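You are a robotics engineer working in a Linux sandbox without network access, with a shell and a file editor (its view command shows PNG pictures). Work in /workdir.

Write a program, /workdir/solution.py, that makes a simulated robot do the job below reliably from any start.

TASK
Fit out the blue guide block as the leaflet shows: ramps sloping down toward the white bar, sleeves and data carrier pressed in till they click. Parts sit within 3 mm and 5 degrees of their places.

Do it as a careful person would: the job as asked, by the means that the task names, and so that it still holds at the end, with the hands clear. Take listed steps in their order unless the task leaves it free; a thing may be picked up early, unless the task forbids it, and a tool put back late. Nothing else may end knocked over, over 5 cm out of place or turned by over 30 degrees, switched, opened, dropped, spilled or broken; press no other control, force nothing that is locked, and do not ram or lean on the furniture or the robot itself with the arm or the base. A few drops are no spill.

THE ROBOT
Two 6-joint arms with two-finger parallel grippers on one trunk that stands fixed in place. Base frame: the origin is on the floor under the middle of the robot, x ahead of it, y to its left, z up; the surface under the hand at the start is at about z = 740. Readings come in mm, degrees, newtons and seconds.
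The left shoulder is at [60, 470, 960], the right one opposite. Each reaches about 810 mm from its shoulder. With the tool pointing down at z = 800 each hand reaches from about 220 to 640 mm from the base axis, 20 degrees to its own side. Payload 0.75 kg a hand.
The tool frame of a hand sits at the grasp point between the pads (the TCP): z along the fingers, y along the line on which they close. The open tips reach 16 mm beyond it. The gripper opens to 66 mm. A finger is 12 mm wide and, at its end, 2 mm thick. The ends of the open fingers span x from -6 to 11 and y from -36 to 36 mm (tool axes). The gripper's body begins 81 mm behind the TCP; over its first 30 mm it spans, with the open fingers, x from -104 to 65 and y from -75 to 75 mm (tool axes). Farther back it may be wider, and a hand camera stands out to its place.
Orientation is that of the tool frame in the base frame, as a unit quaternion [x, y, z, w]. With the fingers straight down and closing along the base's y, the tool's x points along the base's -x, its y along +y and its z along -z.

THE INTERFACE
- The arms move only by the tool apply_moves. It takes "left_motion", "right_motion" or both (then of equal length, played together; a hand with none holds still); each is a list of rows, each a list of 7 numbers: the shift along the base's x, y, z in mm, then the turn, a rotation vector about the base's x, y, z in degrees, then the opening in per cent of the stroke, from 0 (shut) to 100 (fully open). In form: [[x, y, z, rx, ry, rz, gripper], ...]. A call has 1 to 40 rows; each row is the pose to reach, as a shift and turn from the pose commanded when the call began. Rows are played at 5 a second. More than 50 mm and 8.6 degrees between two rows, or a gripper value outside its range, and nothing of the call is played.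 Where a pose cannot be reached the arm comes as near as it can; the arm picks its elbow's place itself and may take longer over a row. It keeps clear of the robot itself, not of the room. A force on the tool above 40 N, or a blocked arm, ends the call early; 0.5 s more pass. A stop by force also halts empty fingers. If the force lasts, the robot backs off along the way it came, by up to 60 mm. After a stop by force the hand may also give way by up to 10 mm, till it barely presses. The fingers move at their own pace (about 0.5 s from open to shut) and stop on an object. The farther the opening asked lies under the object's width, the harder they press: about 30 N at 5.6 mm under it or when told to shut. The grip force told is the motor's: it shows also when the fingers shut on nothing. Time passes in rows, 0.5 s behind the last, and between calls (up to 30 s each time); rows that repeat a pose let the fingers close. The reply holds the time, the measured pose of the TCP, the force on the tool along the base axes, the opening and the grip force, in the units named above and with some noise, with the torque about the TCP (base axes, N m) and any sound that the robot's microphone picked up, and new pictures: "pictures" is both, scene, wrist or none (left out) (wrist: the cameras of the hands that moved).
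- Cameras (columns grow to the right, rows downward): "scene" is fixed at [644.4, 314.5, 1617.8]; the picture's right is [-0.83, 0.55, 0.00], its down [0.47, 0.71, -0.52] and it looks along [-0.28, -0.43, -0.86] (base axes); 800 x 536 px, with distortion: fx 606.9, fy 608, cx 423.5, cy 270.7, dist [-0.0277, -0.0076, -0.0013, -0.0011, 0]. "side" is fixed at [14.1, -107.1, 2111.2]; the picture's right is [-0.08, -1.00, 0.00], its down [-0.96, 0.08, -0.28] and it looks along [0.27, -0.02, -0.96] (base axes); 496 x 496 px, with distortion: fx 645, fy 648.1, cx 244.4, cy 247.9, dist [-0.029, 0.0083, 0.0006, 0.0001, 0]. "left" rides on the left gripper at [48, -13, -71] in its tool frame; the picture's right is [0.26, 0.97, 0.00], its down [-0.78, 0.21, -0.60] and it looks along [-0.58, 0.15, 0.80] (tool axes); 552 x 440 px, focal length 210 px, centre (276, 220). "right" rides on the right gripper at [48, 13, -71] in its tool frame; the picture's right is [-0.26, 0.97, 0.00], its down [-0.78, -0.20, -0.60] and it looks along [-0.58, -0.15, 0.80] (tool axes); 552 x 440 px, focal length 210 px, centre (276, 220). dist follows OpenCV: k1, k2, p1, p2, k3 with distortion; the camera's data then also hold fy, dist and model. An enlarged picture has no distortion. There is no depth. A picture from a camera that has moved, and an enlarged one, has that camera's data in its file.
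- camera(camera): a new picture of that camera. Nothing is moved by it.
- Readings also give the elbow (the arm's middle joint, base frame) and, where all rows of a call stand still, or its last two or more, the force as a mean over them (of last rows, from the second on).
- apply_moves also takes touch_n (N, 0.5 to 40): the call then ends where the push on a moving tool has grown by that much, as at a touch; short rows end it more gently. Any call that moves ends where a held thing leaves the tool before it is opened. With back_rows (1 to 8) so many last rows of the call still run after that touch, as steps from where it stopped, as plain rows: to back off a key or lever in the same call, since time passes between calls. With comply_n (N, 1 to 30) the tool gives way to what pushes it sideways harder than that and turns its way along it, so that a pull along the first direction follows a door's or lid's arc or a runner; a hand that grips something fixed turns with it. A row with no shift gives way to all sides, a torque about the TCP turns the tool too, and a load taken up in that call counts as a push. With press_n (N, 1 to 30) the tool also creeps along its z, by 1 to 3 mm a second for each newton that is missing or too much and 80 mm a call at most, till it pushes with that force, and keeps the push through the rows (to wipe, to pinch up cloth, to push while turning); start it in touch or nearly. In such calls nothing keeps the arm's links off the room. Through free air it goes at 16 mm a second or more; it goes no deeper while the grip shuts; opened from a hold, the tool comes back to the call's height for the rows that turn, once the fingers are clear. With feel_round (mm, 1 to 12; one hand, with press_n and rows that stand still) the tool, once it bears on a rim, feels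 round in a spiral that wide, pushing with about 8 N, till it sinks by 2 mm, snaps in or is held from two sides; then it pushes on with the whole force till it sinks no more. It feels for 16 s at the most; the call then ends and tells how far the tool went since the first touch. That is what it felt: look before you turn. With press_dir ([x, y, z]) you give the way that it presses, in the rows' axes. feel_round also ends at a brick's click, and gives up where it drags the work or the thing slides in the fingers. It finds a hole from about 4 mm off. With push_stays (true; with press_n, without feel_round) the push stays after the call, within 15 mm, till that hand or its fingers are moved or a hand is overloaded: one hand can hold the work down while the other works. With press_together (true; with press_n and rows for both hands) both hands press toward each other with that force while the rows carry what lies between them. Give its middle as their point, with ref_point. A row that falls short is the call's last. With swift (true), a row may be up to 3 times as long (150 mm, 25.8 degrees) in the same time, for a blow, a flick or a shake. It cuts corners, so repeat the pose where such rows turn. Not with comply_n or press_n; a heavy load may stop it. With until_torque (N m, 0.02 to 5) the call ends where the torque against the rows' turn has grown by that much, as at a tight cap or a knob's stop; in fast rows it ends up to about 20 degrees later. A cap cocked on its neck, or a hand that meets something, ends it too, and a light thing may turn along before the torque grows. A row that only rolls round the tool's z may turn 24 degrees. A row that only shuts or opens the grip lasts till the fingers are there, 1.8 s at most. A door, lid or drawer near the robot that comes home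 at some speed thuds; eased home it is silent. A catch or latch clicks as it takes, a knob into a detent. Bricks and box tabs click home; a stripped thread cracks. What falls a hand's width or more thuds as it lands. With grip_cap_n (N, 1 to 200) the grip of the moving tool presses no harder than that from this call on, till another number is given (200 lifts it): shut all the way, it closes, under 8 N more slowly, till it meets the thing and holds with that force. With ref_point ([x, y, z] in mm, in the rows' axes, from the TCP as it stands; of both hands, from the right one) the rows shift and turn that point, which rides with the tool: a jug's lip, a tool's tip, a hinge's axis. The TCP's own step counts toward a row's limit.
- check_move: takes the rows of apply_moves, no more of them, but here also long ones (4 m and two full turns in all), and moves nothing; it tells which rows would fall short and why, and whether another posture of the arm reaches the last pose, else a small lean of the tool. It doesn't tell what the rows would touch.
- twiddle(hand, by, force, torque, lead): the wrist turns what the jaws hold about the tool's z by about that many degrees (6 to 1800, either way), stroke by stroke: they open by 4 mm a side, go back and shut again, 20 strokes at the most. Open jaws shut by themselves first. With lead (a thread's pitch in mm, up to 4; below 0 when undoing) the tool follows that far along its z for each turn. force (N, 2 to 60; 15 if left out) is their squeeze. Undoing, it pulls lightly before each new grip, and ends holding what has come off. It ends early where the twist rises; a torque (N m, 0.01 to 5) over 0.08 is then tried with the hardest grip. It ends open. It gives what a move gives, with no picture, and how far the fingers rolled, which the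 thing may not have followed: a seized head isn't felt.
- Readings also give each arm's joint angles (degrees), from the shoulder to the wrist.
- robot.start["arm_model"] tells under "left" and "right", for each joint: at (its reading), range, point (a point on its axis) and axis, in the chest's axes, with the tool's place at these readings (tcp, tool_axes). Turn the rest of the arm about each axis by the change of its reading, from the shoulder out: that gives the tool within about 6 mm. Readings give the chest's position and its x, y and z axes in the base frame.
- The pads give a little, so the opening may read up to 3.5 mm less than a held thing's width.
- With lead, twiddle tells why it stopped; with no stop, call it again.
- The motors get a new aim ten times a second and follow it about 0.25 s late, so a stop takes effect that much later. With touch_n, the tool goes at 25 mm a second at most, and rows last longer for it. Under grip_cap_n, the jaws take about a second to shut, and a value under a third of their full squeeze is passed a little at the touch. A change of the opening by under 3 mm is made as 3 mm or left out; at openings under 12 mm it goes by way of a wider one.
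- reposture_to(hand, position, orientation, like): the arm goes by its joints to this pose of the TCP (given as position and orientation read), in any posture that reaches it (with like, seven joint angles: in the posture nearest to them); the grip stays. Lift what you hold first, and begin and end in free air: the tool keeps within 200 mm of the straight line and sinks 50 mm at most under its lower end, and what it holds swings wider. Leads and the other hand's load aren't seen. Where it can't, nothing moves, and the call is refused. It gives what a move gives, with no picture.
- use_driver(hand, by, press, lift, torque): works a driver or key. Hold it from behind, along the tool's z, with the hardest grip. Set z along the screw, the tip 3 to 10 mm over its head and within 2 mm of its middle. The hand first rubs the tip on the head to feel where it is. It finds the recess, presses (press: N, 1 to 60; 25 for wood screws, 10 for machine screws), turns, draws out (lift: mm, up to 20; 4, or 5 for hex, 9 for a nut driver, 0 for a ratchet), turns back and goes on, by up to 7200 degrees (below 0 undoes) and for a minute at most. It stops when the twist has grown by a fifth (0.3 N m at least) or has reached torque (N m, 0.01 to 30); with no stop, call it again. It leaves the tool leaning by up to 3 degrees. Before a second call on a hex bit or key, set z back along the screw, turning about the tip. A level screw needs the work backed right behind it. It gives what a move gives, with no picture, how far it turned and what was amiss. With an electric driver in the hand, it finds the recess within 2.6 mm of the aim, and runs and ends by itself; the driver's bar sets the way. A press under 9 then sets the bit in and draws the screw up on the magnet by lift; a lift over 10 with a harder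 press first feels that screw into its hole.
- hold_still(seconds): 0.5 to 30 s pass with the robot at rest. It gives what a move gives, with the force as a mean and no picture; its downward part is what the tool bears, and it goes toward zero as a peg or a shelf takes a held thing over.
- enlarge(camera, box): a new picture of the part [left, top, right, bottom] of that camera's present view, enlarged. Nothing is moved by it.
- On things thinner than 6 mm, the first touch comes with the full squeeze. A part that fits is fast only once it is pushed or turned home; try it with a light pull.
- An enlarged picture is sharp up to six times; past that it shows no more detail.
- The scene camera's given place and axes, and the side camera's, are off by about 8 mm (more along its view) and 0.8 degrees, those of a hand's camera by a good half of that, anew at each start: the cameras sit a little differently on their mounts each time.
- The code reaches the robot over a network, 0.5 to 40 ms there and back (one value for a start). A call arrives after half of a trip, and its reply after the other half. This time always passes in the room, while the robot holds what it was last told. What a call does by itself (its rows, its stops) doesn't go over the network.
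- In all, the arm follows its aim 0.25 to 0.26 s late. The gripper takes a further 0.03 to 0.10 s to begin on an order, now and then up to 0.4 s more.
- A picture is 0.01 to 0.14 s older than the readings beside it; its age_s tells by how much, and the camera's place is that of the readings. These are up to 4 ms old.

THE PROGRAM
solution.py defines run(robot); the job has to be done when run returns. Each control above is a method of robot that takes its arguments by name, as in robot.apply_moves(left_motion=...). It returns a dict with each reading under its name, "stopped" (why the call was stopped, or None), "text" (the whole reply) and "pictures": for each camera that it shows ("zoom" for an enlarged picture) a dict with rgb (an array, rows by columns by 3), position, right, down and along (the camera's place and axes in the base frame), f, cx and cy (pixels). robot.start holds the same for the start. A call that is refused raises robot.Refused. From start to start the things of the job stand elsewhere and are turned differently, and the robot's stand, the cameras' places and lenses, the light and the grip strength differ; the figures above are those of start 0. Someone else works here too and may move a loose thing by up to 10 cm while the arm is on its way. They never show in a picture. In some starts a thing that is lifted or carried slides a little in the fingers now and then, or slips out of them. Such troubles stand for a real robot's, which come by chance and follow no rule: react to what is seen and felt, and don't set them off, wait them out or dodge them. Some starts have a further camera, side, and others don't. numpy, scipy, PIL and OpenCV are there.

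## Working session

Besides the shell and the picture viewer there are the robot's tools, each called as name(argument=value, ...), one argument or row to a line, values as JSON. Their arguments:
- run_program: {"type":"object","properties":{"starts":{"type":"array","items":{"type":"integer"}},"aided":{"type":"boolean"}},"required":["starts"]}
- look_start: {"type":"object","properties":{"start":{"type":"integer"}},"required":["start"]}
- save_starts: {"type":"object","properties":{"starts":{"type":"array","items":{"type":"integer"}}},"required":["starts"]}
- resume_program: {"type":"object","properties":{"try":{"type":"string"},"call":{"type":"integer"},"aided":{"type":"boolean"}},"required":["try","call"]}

Start 0 reads:
clock: 0.0
left_position: [351.6, 42.2, 985.0]
left_orientation: [0.0, 1.0, 0.006, -0.004]
left_ft_force: [-0.2, 0.7, -0.6]
left_ft_torque: [-0.06, -0.05, 0.02]
left_gripper_width: 65.9
left_grasp_force: 0.0
left_joint angles: [55.7, 35.0, 0.0, 52.5, 0.0, 93.4, 55.7]
left_elbow: [183.9, 287.2, 1171.0]
right_position: [332.7, -253.9, 1097.4]
right_orientation: [0.0, 1.0, -0.003, -0.003]
right_ft_force: [0.3, -0.3, -0.6]
right_ft_torque: [0.02, 0.01, 0.0]
right_gripper_width: 65.9
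right_grasp_force: 0.2
right_joint angles: [38.4, -1.4, 0.0, 84.6, 0.0, 97.4, 38.3]
right_elbow: [101.1, -437.9, 1261.1]
chest position: [-0.1, 0.0, 960.0]
chest axes: [[1.0, 0.0, 0.0], [0.0, 1.0, 0.0], [0.0, 0.0, 1.0]]
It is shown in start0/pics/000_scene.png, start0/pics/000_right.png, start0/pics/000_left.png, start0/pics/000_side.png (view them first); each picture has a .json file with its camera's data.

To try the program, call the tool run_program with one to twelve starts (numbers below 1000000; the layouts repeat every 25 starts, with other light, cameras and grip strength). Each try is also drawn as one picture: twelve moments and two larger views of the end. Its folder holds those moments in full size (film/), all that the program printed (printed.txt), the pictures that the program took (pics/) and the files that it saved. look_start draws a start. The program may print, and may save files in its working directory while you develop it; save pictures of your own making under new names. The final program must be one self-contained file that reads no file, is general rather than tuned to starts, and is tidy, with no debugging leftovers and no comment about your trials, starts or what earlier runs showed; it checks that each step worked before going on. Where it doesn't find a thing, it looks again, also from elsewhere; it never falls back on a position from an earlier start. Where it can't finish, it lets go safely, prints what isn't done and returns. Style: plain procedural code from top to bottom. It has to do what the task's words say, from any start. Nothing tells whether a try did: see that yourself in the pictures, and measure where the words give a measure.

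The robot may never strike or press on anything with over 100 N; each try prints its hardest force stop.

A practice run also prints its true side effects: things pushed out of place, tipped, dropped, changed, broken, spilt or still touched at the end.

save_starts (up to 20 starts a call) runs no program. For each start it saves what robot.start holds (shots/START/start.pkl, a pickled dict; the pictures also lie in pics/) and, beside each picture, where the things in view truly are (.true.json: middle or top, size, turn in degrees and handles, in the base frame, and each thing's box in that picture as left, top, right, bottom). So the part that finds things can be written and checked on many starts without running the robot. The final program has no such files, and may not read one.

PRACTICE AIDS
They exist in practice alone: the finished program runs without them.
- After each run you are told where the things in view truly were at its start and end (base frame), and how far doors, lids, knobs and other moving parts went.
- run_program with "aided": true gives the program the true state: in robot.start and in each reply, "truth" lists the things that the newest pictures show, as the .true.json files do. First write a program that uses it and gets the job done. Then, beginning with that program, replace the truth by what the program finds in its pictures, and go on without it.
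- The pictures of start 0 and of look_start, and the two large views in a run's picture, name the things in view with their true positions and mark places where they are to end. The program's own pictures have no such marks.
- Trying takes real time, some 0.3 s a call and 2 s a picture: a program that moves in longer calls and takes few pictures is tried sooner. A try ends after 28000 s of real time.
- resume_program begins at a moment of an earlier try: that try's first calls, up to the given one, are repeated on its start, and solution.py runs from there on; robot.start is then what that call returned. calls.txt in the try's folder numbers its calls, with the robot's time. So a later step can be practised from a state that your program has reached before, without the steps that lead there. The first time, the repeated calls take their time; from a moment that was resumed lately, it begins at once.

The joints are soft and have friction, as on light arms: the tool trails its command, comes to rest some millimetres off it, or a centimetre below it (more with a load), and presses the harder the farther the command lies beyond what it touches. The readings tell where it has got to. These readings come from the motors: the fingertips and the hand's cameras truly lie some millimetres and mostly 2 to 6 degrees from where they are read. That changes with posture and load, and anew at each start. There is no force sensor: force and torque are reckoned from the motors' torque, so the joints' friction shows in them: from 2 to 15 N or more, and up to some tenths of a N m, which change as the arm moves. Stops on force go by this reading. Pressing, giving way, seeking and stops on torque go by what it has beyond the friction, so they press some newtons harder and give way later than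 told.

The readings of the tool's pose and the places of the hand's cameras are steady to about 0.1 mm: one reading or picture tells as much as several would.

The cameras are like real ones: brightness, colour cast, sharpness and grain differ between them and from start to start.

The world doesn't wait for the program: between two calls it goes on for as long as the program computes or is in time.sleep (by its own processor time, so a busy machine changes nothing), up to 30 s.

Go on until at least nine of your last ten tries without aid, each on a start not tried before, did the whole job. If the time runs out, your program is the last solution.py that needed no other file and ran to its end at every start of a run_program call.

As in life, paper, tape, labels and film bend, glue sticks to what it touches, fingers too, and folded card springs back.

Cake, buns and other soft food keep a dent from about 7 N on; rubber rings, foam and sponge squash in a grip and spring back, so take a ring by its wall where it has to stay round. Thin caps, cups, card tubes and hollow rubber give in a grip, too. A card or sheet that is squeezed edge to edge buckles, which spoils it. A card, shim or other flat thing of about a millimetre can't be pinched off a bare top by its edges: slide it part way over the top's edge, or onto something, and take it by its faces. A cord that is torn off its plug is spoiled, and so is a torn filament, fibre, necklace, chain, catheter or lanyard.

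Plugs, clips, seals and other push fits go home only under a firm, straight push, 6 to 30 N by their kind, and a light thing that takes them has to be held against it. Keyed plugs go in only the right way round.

```bash
cd /workdir; ls -laR . | head -60; for f in start0/pics/*.json; do echo $f; cat $f; echo; done; nproc; free -g; python3 -c "import cv2, scipy, numpy, sys; print(cv2.__version__, scipy.__version__, numpy.__version__, sys.version)"
```

```text
.:
total 16
drwxr-xr-x  4 agent agent 4096 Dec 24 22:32 .
drwxr-xr-x 22 root  root  4096 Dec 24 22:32 ..
drwxr-xr-x  2 agent agent 4096 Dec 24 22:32 pics
drwxr-xr-x  3 agent agent 4096 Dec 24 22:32 start0

./pics:
total 8
drwxr-xr-x 2 agent agent 4096 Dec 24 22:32 .
drwxr-xr-x 4 agent agent 4096 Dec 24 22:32 ..

./start0:
total 12
drwxr-xr-x 3 agent agent 4096 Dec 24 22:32 .
drwxr-xr-x 4 agent agent 4096 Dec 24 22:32 ..
drwxr-xr-x 2 agent agent 4096 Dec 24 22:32 pics

./start0/pics:
total 1392
drwxr-xr-x 2 agent agent   4096 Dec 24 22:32 .
drwxr-xr-x 3 agent agent   4096 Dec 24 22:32 ..
-rw-r--r-- 1 agent agent    195 Jan  1  1970 000_left.json
-rw-r--r-- 1 agent agent 292592 Jan  1  1970 000_left.png
-rw-r--r-- 1 agent agent    197 Jan  1  1970 000_right.json
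-rw-r--r-- 1 agent agent 360593 Jan  1  1970 000_right.png
-rw-r--r-- 1 agent agent    274 Jan  1  1970 000_scene.json
-rw-r--r-- 1 agent agent 474904 Jan  1  1970 000_scene.png
-rw-r--r-- 1 agent agent    274 Jan  1  1970 000_side.json
-rw-r--r-- 1 agent agent 266145 Jan  1  1970 000_side.png
start0/pics/000_left.json
{"position": [306.3, 28.3, 1055.9], "right": [-0.2566, 0.9664, 0.0153], "down": [0.7816, 0.1982, 0.5913], "along": [0.5685, 0.1637, -0.8063], "f": 209.8, "cx": 276.0, "cy": 220.0, "age_s": 0.015}
start0/pics/000_right.json
{"position": [286.0, -240.9, 1168.8], "right": [0.2547, 0.967, -0.0092], "down": [0.7817, -0.2003, 0.5907], "along": [0.5694, -0.1577, -0.8068], "f": 209.8, "cx": 276.0, "cy": 220.0, "age_s": 0.02}
start0/pics/000_scene.json
{"position": [644.4, 314.5, 1617.8], "right": [-0.835, 0.5502, 0.0], "down": [0.4706, 0.7143, -0.518], "along": [-0.285, -0.4326, -0.8554], "f": 606.9, "cx": 423.5, "cy": 270.7, "fy": 608.0, "dist": [-0.0277, -0.0076, -0.0013, -0.0011, 0], "model": "radial", "age_s": 0.104}
start0/pics/000_side.json
{"position": [14.1, -107.1, 2111.2], "right": [-0.0782, -0.9969, 0.0], "down": [-0.9583, 0.0751, -0.2757], "along": [0.2749, -0.0215, -0.9612], "f": 645.0, "cx": 244.4, "cy": 247.9, "fy": 648.1, "dist": [-0.029, 0.0083, 0.0006, 0.0001, 0], "model": "radial", "age_s": 0.084}
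2
               total        used        free      shared  buff/cache   available
Mem:               3           0           3           0           0           3
Swap:              0           0           0
4.12.0 1.16.1 2.3.5 3.13.15 (main, Aug  5 2026, 12:25:43) [GCC 15.3.0]
```

View /workdir/start0/pics/000_scene.png

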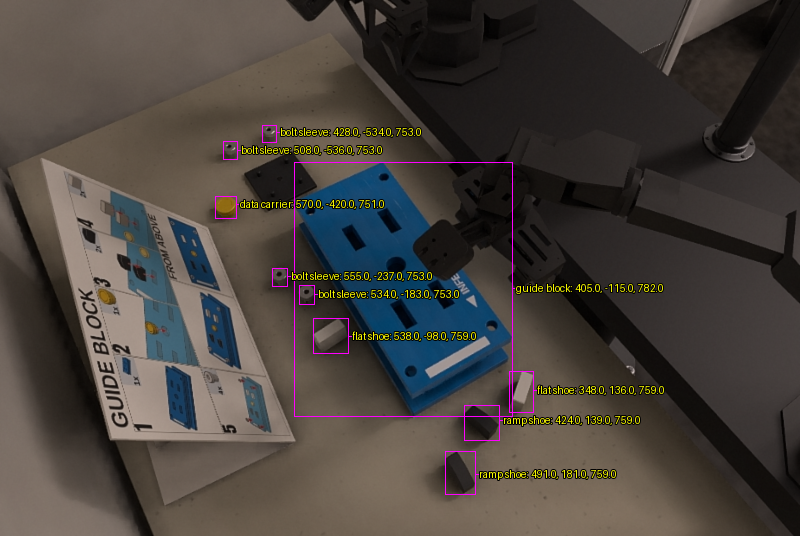

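View /workdir/start0/pics/000_left.png

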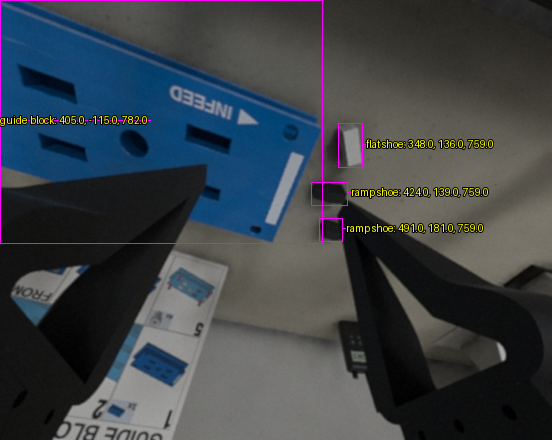

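View /workdir/start0/pics/000_right.png

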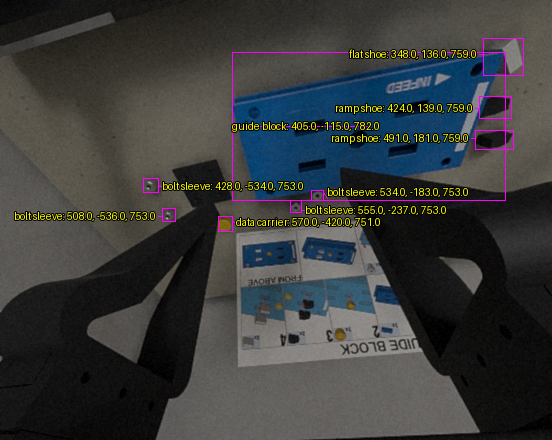

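View /workdir/start0/pics/000_side.png

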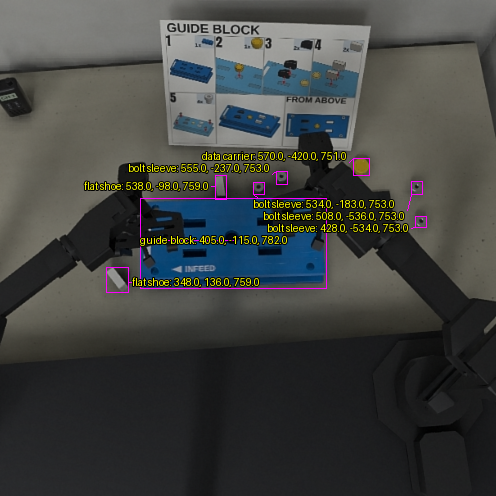

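save_starts(
  starts=[0,1,2,3,4,5,6,7,8,9,10,11,12],
)

```text
shots/0: start.pkl, pics/000_scene.true.json, pics/000_right.true.json, pics/000_left.true.json, pics/000_side.true.json
shots/1: start.pkl, pics/000_scene.true.json, pics/000_right.true.json, pics/000_left.true.json, pics/000_side.true.json
shots/2: start.pkl, pics/000_scene.true.json, pics/000_right.true.json, pics/000_left.true.json, pics/000_side.true.json
shots/3: start.pkl, pics/000_scene.true.json, pics/000_right.true.json, pics/000_left.true.json, pics/000_side.true.json
shots/4: start.pkl, pics/000_scene.true.json, pics/000_right.true.json, pics/000_left.true.json, pics/000_side.true.json
shots/5: start.pkl, pics/000_scene.true.json, pics/000_right.true.json, pics/000_left.true.json, pics/000_side.true.json
shots/6: start.pkl, pics/000_scene.true.json, pics/000_right.true.json, pics/000_left.true.json, pics/000_side.true.json
shots/7: start.pkl, pics/000_scene.true.json, pics/000_right.true.json, pics/000_left.true.json, pics/000_side.true.json
shots/8: start.pkl, pics/000_scene.true.json, pics/000_right.true.json, pics/000_left.true.json, pics/000_side.true.json
shots/9: start.pkl, pics/000_scene.true.json, pics/000_right.true.json, pics/000_left.true.json, pics/000_side.true.json
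shots/10: start.pkl, pics/000_scene.true.json, pics/000_right.true.json, pics/000_left.true.json, pics/000_side.true.json
shots/11: start.pkl, pics/000_scene.true.json, pics/000_right.true.json, pics/000_left.true.json, pics/000_side.true.json
shots/12: start.pkl, pics/000_scene.true.json, pics/000_right.true.json, pics/000_left.true.json, pics/000_side.true.json
```

```bash
cd /workdir; cat > solution.py <<'E'
import numpy as np, pickle
from PIL import Image
def run(robot):
    s=robot.start
    for k,v in s.items():
        if k!='pictures': print(k, v)
    print([m for m in dir(robot) if not m.startswith('_')])
    r=robot.enlarge(camera='side', box=[155,15,385,155])
    print(r['text'])
    print({k:(v if k!='rgb' else v.shape) for k,v in r['pictures']['zoom'].items()})
    r=robot.enlarge(camera='side', box=[160,30,270,100])
    r=robot.enlarge(camera='side', box=[260,30,370,100])
    r=robot.enlarge(camera='side', box=[160,85,270,155])
    r=robot.enlarge(camera='side', box=[260,85,370,155])
    r=robot.enlarge(camera='scene', box=[280,150,530,420])
    r=robot.enlarge(camera='scene', box=[410,360,550,500])
    r=robot.enlarge(camera='scene', box=[200,110,330,230])
    r=robot.enlarge(camera='scene', box=[260,260,360,360])
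E
```

```text
(no output)
```

run_program(
  starts=[0],
  aided=true,
)

```text
start 0: the program ran to its end; ended at 0 s after 9 calls; force stops 0; side effects: none; picture: runs/002_start0/film.png
truly, at the start (base frame, mm): guide block middle [405.0, -115.0, 782.0], turned -93.0 degrees; ramp shoe middle [424.0, 139.0, 759.0], turned 102.0 degrees; ramp shoe middle [491.0, 181.0, 759.0], turned -93.0 degrees; flat shoe middle [538.0, -98.0, 759.0], turned 3.0 degrees; flat shoe middle [348.0, 136.0, 759.0], turned 35.0 degrees; bolt sleeve middle [555.0, -237.0, 753.0], turned 68.0 degrees; bolt sleeve middle [534.0, -183.0, 753.0], turned 58.0 degrees; bolt sleeve middle [508.0, -536.0, 753.0], turned 171.0 degrees; bolt sleeve middle [428.0, -534.0, 753.0], turned 131.0 degrees; data carrier middle [570.0, -420.0, 751.0], turned 78.0 degrees
truly, at the end (base frame, mm): guide block middle [405.0, -115.0, 782.0], turned -93.0 degrees; ramp shoe middle [424.0, 139.0, 759.0], turned 102.0 degrees; ramp shoe middle [491.0, 181.0, 759.0], turned -93.0 degrees; flat shoe middle [538.0, -98.0, 759.0], turned 3.0 degrees; flat shoe middle [348.0, 136.0, 759.0], turned 35.0 degrees; bolt sleeve middle [555.0, -237.0, 753.0], turned 68.0 degrees; bolt sleeve middle [534.0, -183.0, 753.0], turned 58.0 degrees; bolt sleeve middle [508.0, -536.0, 753.0], turned 171.0 degrees; bolt sleeve middle [428.0, -534.0, 753.0], turned 131.0 degrees; data carrier middle [570.0, -420.0, 751.0], turned 78.0 degrees
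lt': 0, 'foot_top_z': [740.0, 778.0]}, {'name': 'bolt sleeve', 'centre': [555.0, -237.0, 753.0], 'size': [24.0, 24.0, 27.0], 'yaw': 68.0, 'tilt': 0, 'foot_top_z': [740.0, 767.0]}, {'name': 'bolt sleeve', 'centre': [534.0, -183.0, 753.0], 'size': [24.0, 24.0, 27.0], 'yaw': 58.0, 'tilt': 0, 'foot_top_z': [740.0, 767.0]}, {'name': 'bolt sleeve', 'centre': [508.0, -536.0, 753.0], 'size': [24.0, 24.0, 27.0], 'yaw': 171.0, 'tilt': 0, 'foot_top_z': [740.0, 767.0]}, {'name': 'bolt sleeve', 'centre': [428.0, -534.0, 753.0], 'size': [24.0, 24.0, 27.0], 'yaw': 131.0, 'tilt': 0, 'foot_top_z': [740.0, 767.0]}, {'name': 'data carrier', 'centre': [570.0, -420.0, 751.0], 'size': [36.0, 36.0, 22.0], 'yaw': 78.0, 'tilt': 0, 'foot_top_z': [740.0, 762.0]}]
arm_model {'left': {'at': [55.71, 35.03, 0.0, 52.46, 0.02, 93.41, 55.66], 'range': [[-175.0, 175.0], [-104.0, 70.0], [0.0, 0.0], [2.0, 178.0], [-175.0, 175.0], [-105.0, 126.0], [-175.0, 175.0]], 'point': [[60.0, 470.0, -48.0], [60.0, 470.0, 0.0], [60.0, 470.0, 0.0], [184.5, 287.4, 211.5], [297.1, 122.4, 220.2], [353.3, 39.8, 224.6], [352.4, 41.2, 119.9]], 'axis': [[0.0, 0.0, -1.0], [0.8262, 0.5634, 0.0], [0.0, 0.0, 0.0], [0.8262, 0.5634, 0.0], [-0.5629, 0.8254, -0.0437], [0.8262, 0.5634, -0.0004], [0.0092, -0.0127, 0.9999]], 'slides': [False, False, False, False, False, False, False], 'tcp': [351.6, 42.4, 24.9], 'tool_axes': [[-1.0, 0.0, 0.0084], [0.0001, 0.9999, 0.0127], [-0.0084, 0.0127, -0.9999]]}, 'right': {'at': [38.41, -1.4, 0.0, 84.58, -0.04, 97.44, 38.34], 'range': [[-175.0, 175.0], [-104.0, 70.0], [0.0, 0.0], [2.0, 178.0], [-175.0, 175.0], [-105.0, 126.0], [-175.0, 175.0]], 'point': [[60.0, -470.0, -48.1], [60.0, -470.0, 0.0], [60.0, -470.0, 0.0], [100.9, -437.6, 301.4], [256.5, -314.2, 325.1], [334.3, -252.5, 337.0], [333.4, -253.3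, 232.3]], 'axis': [[0.0, 0.0, 1.0], [-0.6213, 0.7836, 0.0], [0.0, 0.0, 0.0], [-0.6213, 0.7836, 0.0], [0.778, 0.6169, 0.1188], [-0.6213, 0.7836, -0.0006], [-0.0081, -0.0073, -0.9999]], 'slides': [False, False, False, False, False, False, False], 'tcp': [332.7, -253.9, 137.3], 'tool_axes': [[-1.0, -0.0004, 0.0074], [-0.0005, 1.0, -0.0073], [-0.0073, -0.0073, -0.9999]]}}
['Refused', 'start']
2.15 times; it has an f, cx and cy of its own
{'position': array([  14.1, -107.1, 2111.2]), 'right': array([-0.0782, -0.9969,  0.    ]), 'down': array([-0.9583,  0.0751, -0.2757]), 'along': array([ 0.2749, -0.0215, -0.9612]), 'f': 1384.2, 'cx': 192.7, 'cy': 549.1, 'age_s': 0.067, 'rgb': (496, 496, 3)}
```

```bash
cd /workdir; ls runs/002_start0 runs/002_start0/*/; cat runs/002_start0/printed.txt | head -20 | cut -c1-2500; cat shots/0/pics/000_scene.true.json
```

```text
runs/002_start0:
calls.txt
film
film.png
pics
printed.txt
solution.py

runs/002_start0/film/:
00_0s.png
01_0s.png
02_0s.png
03_0s.png
04_0s.png
05_0s.png
06_0s.png
07_0s.png
08_0s.png
09_0s.png
10_0s.png
11_0s.png

runs/002_start0/pics/:
000_left.json
000_left.png
000_right.json
000_right.png
000_scene.json
000_scene.png
000_side.json
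000_side.png
001_zoom.json
001_zoom.png
002_zoom.json
002_zoom.png
003_zoom.json
003_zoom.png
004_zoom.json
004_zoom.png
005_zoom.json
005_zoom.png
006_zoom.json
006_zoom.png
007_zoom.json
007_zoom.png
008_zoom.json
008_zoom.png
009_zoom.json
009_zoom.png
stopped None
text clock: 0.0
left_position: [351.6, 42.2, 985.0]
left_orientation: [0.0, 1.0, 0.006, -0.004]
left_ft_force: [-0.2, 0.7, -0.6]
left_ft_torque: [-0.06, -0.05, 0.02]
left_gripper_width: 65.9
left_grasp_force: 0.0
left_joint angles: [55.7, 35.0, 0.0, 52.5, 0.0, 93.4, 55.7]
left_elbow: [183.9, 287.2, 1171.0]
right_position: [332.7, -253.9, 1097.4]
right_orientation: [0.0, 1.0, -0.003, -0.003]
right_ft_force: [0.3, -0.3, -0.6]
right_ft_torque: [0.02, 0.01, 0.0]
right_gripper_width: 65.9
right_grasp_force: 0.2
right_joint angles: [38.4, -1.4, 0.0, 84.6, 0.0, 97.4, 38.3]
right_elbow: [101.1, -437.9, 1261.1]
chest position: [-0.1, 0.0, 960.0]
chest axes: [[1.0, 0.0, 0.0], [0.0, 1.0, 0.0], [0.0, 0.0, 1.0]]
{"time_s": 0.0, "things": [{"name": "guide block", "centre": [405.0, -115.0, 782.0], "size": [390.0, 170.0, 85.0], "yaw": -93.0, "tilt": 0, "foot_top_z": [740.0, 825.0], "box": [294, 162, 512, 416]}, {"name": "ramp shoe", "centre": [424.0, 139.0, 759.0], "size": [47.0, 17.0, 38.0], "yaw": 102.0, "tilt": 0, "foot_top_z": [740.0, 778.0], "box": [464, 405, 499, 440]}, {"name": "ramp shoe", "centre": [491.0, 181.0, 759.0], "size": [47.0, 17.0, 38.0], "yaw": -93.0, "tilt": 0, "foot_top_z": [740.0, 778.0], "box": [445, 451, 475, 494]}, {"name": "flat shoe", "centre": [538.0, -98.0, 759.0], "size": [47.0, 17.0, 38.0], "yaw": 3.0, "tilt": 0, "foot_top_z": [740.0, 778.0], "box": [313, 318, 348, 353]}, {"name": "flat shoe", "centre": [348.0, 136.0, 759.0], "size": [47.0, 17.0, 38.0], "yaw": 35.0, "tilt": 0, "foot_top_z":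 [740.0, 778.0], "box": [509, 371, 533, 412]}, {"name": "bolt sleeve", "centre": [555.0, -237.0, 753.0], "size": [24.0, 24.0, 27.0], "yaw": 68.0, "tilt": 0, "foot_top_z": [740.0, 767.0], "box": [272, 268, 287, 286]}, {"name": "bolt sleeve", "centre": [534.0, -183.0, 753.0], "size": [24.0, 24.0, 27.0], "yaw": 58.0, "tilt": 0, "foot_top_z": [740.0, 767.0], "box": [299, 285, 314, 304]}, {"name": "bolt sleeve", "centre": [508.0, -536.0, 753.0], "size": [24.0, 24.0, 27.0], "yaw": 171.0, "tilt": 0, "foot_top_z": [740.0, 767.0], "box": [223, 141, 237, 159]}, {"name": "bolt sleeve", "centre": [428.0, -534.0, 753.0], "size": [24.0, 24.0, 27.0], "yaw": 131.0, "tilt": 0, "foot_top_z": [740.0, 767.0], "box": [262, 125, 276, 142]}, {"name": "data carrier", "centre": [570.0, -420.0, 751.0], "size": [36.0, 36.0, 22.0], "yaw": 78.0, "tilt": 0, "foot_top_z": [740.0, 762.0], "box": [215, 196, 236, 218]}]}
```

View /workdir/runs/002_start0/film.png

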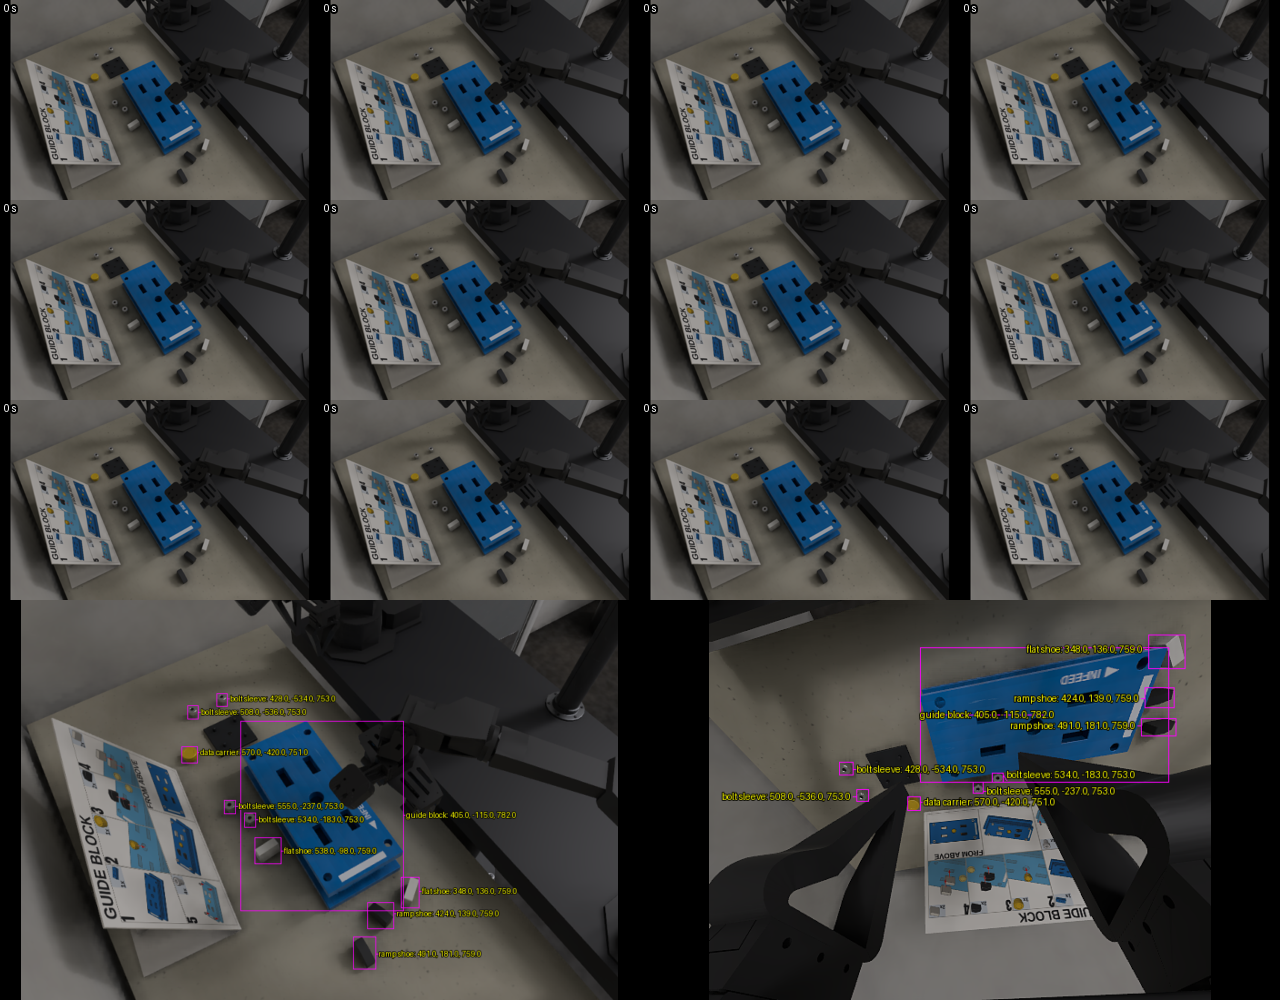

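```bash
cd /workdir; mkdir -p my; cat > mont.py <<'E'
import sys, numpy as np
from PIL import Image, ImageDraw
def mont(files, out, cols=2, scale=1.0, gamma=1.0, labels=None):
    ims=[Image.open(f).convert('RGB') if isinstance(f,str) else Image.fromarray(f) for f in files]
    ims=[i.resize((int(i.width*scale),int(i.height*scale)),Image.LANCZOS) for i in ims]
    w=max(i.width for i in ims); h=max(i.height for i in ims)
    rows=(len(ims)+cols-1)//cols
    M=Image.new('RGB',(w*cols,h*rows))
    for k,i in enumerate(ims):
        if gamma!=1: i=Image.fromarray((255*(np.asarray(i)/255.)**gamma).astype(np.uint8))
        d=ImageDraw.Draw(i); d.text((3,3),labels[k] if labels else (files[k][-28:] if isinstance(files[k],str) else str(k)),fill=(255,255,0))
        M.paste(i,((k%cols)*w,(k//cols)*h))
    M.save(out)
if __name__=='__main__':
    mont(sys.argv[5:],sys.argv[1],int(sys.argv[2]),float(sys.argv[3]),float(sys.argv[4]))
E
p=runs/002_start0/pics; python3 mont.py my/a.png 2 1.4 0.8 $p/002_zoom.png $p/003_zoom.png $p/004_zoom.png $p/005_zoom.png;  python3 mont.py my/b.png 2 1 0.7 $p/006_zoom.png $p/007_zoom.png $p/008_zoom.png $p/009_zoom.png
```

```text
(no output)
```

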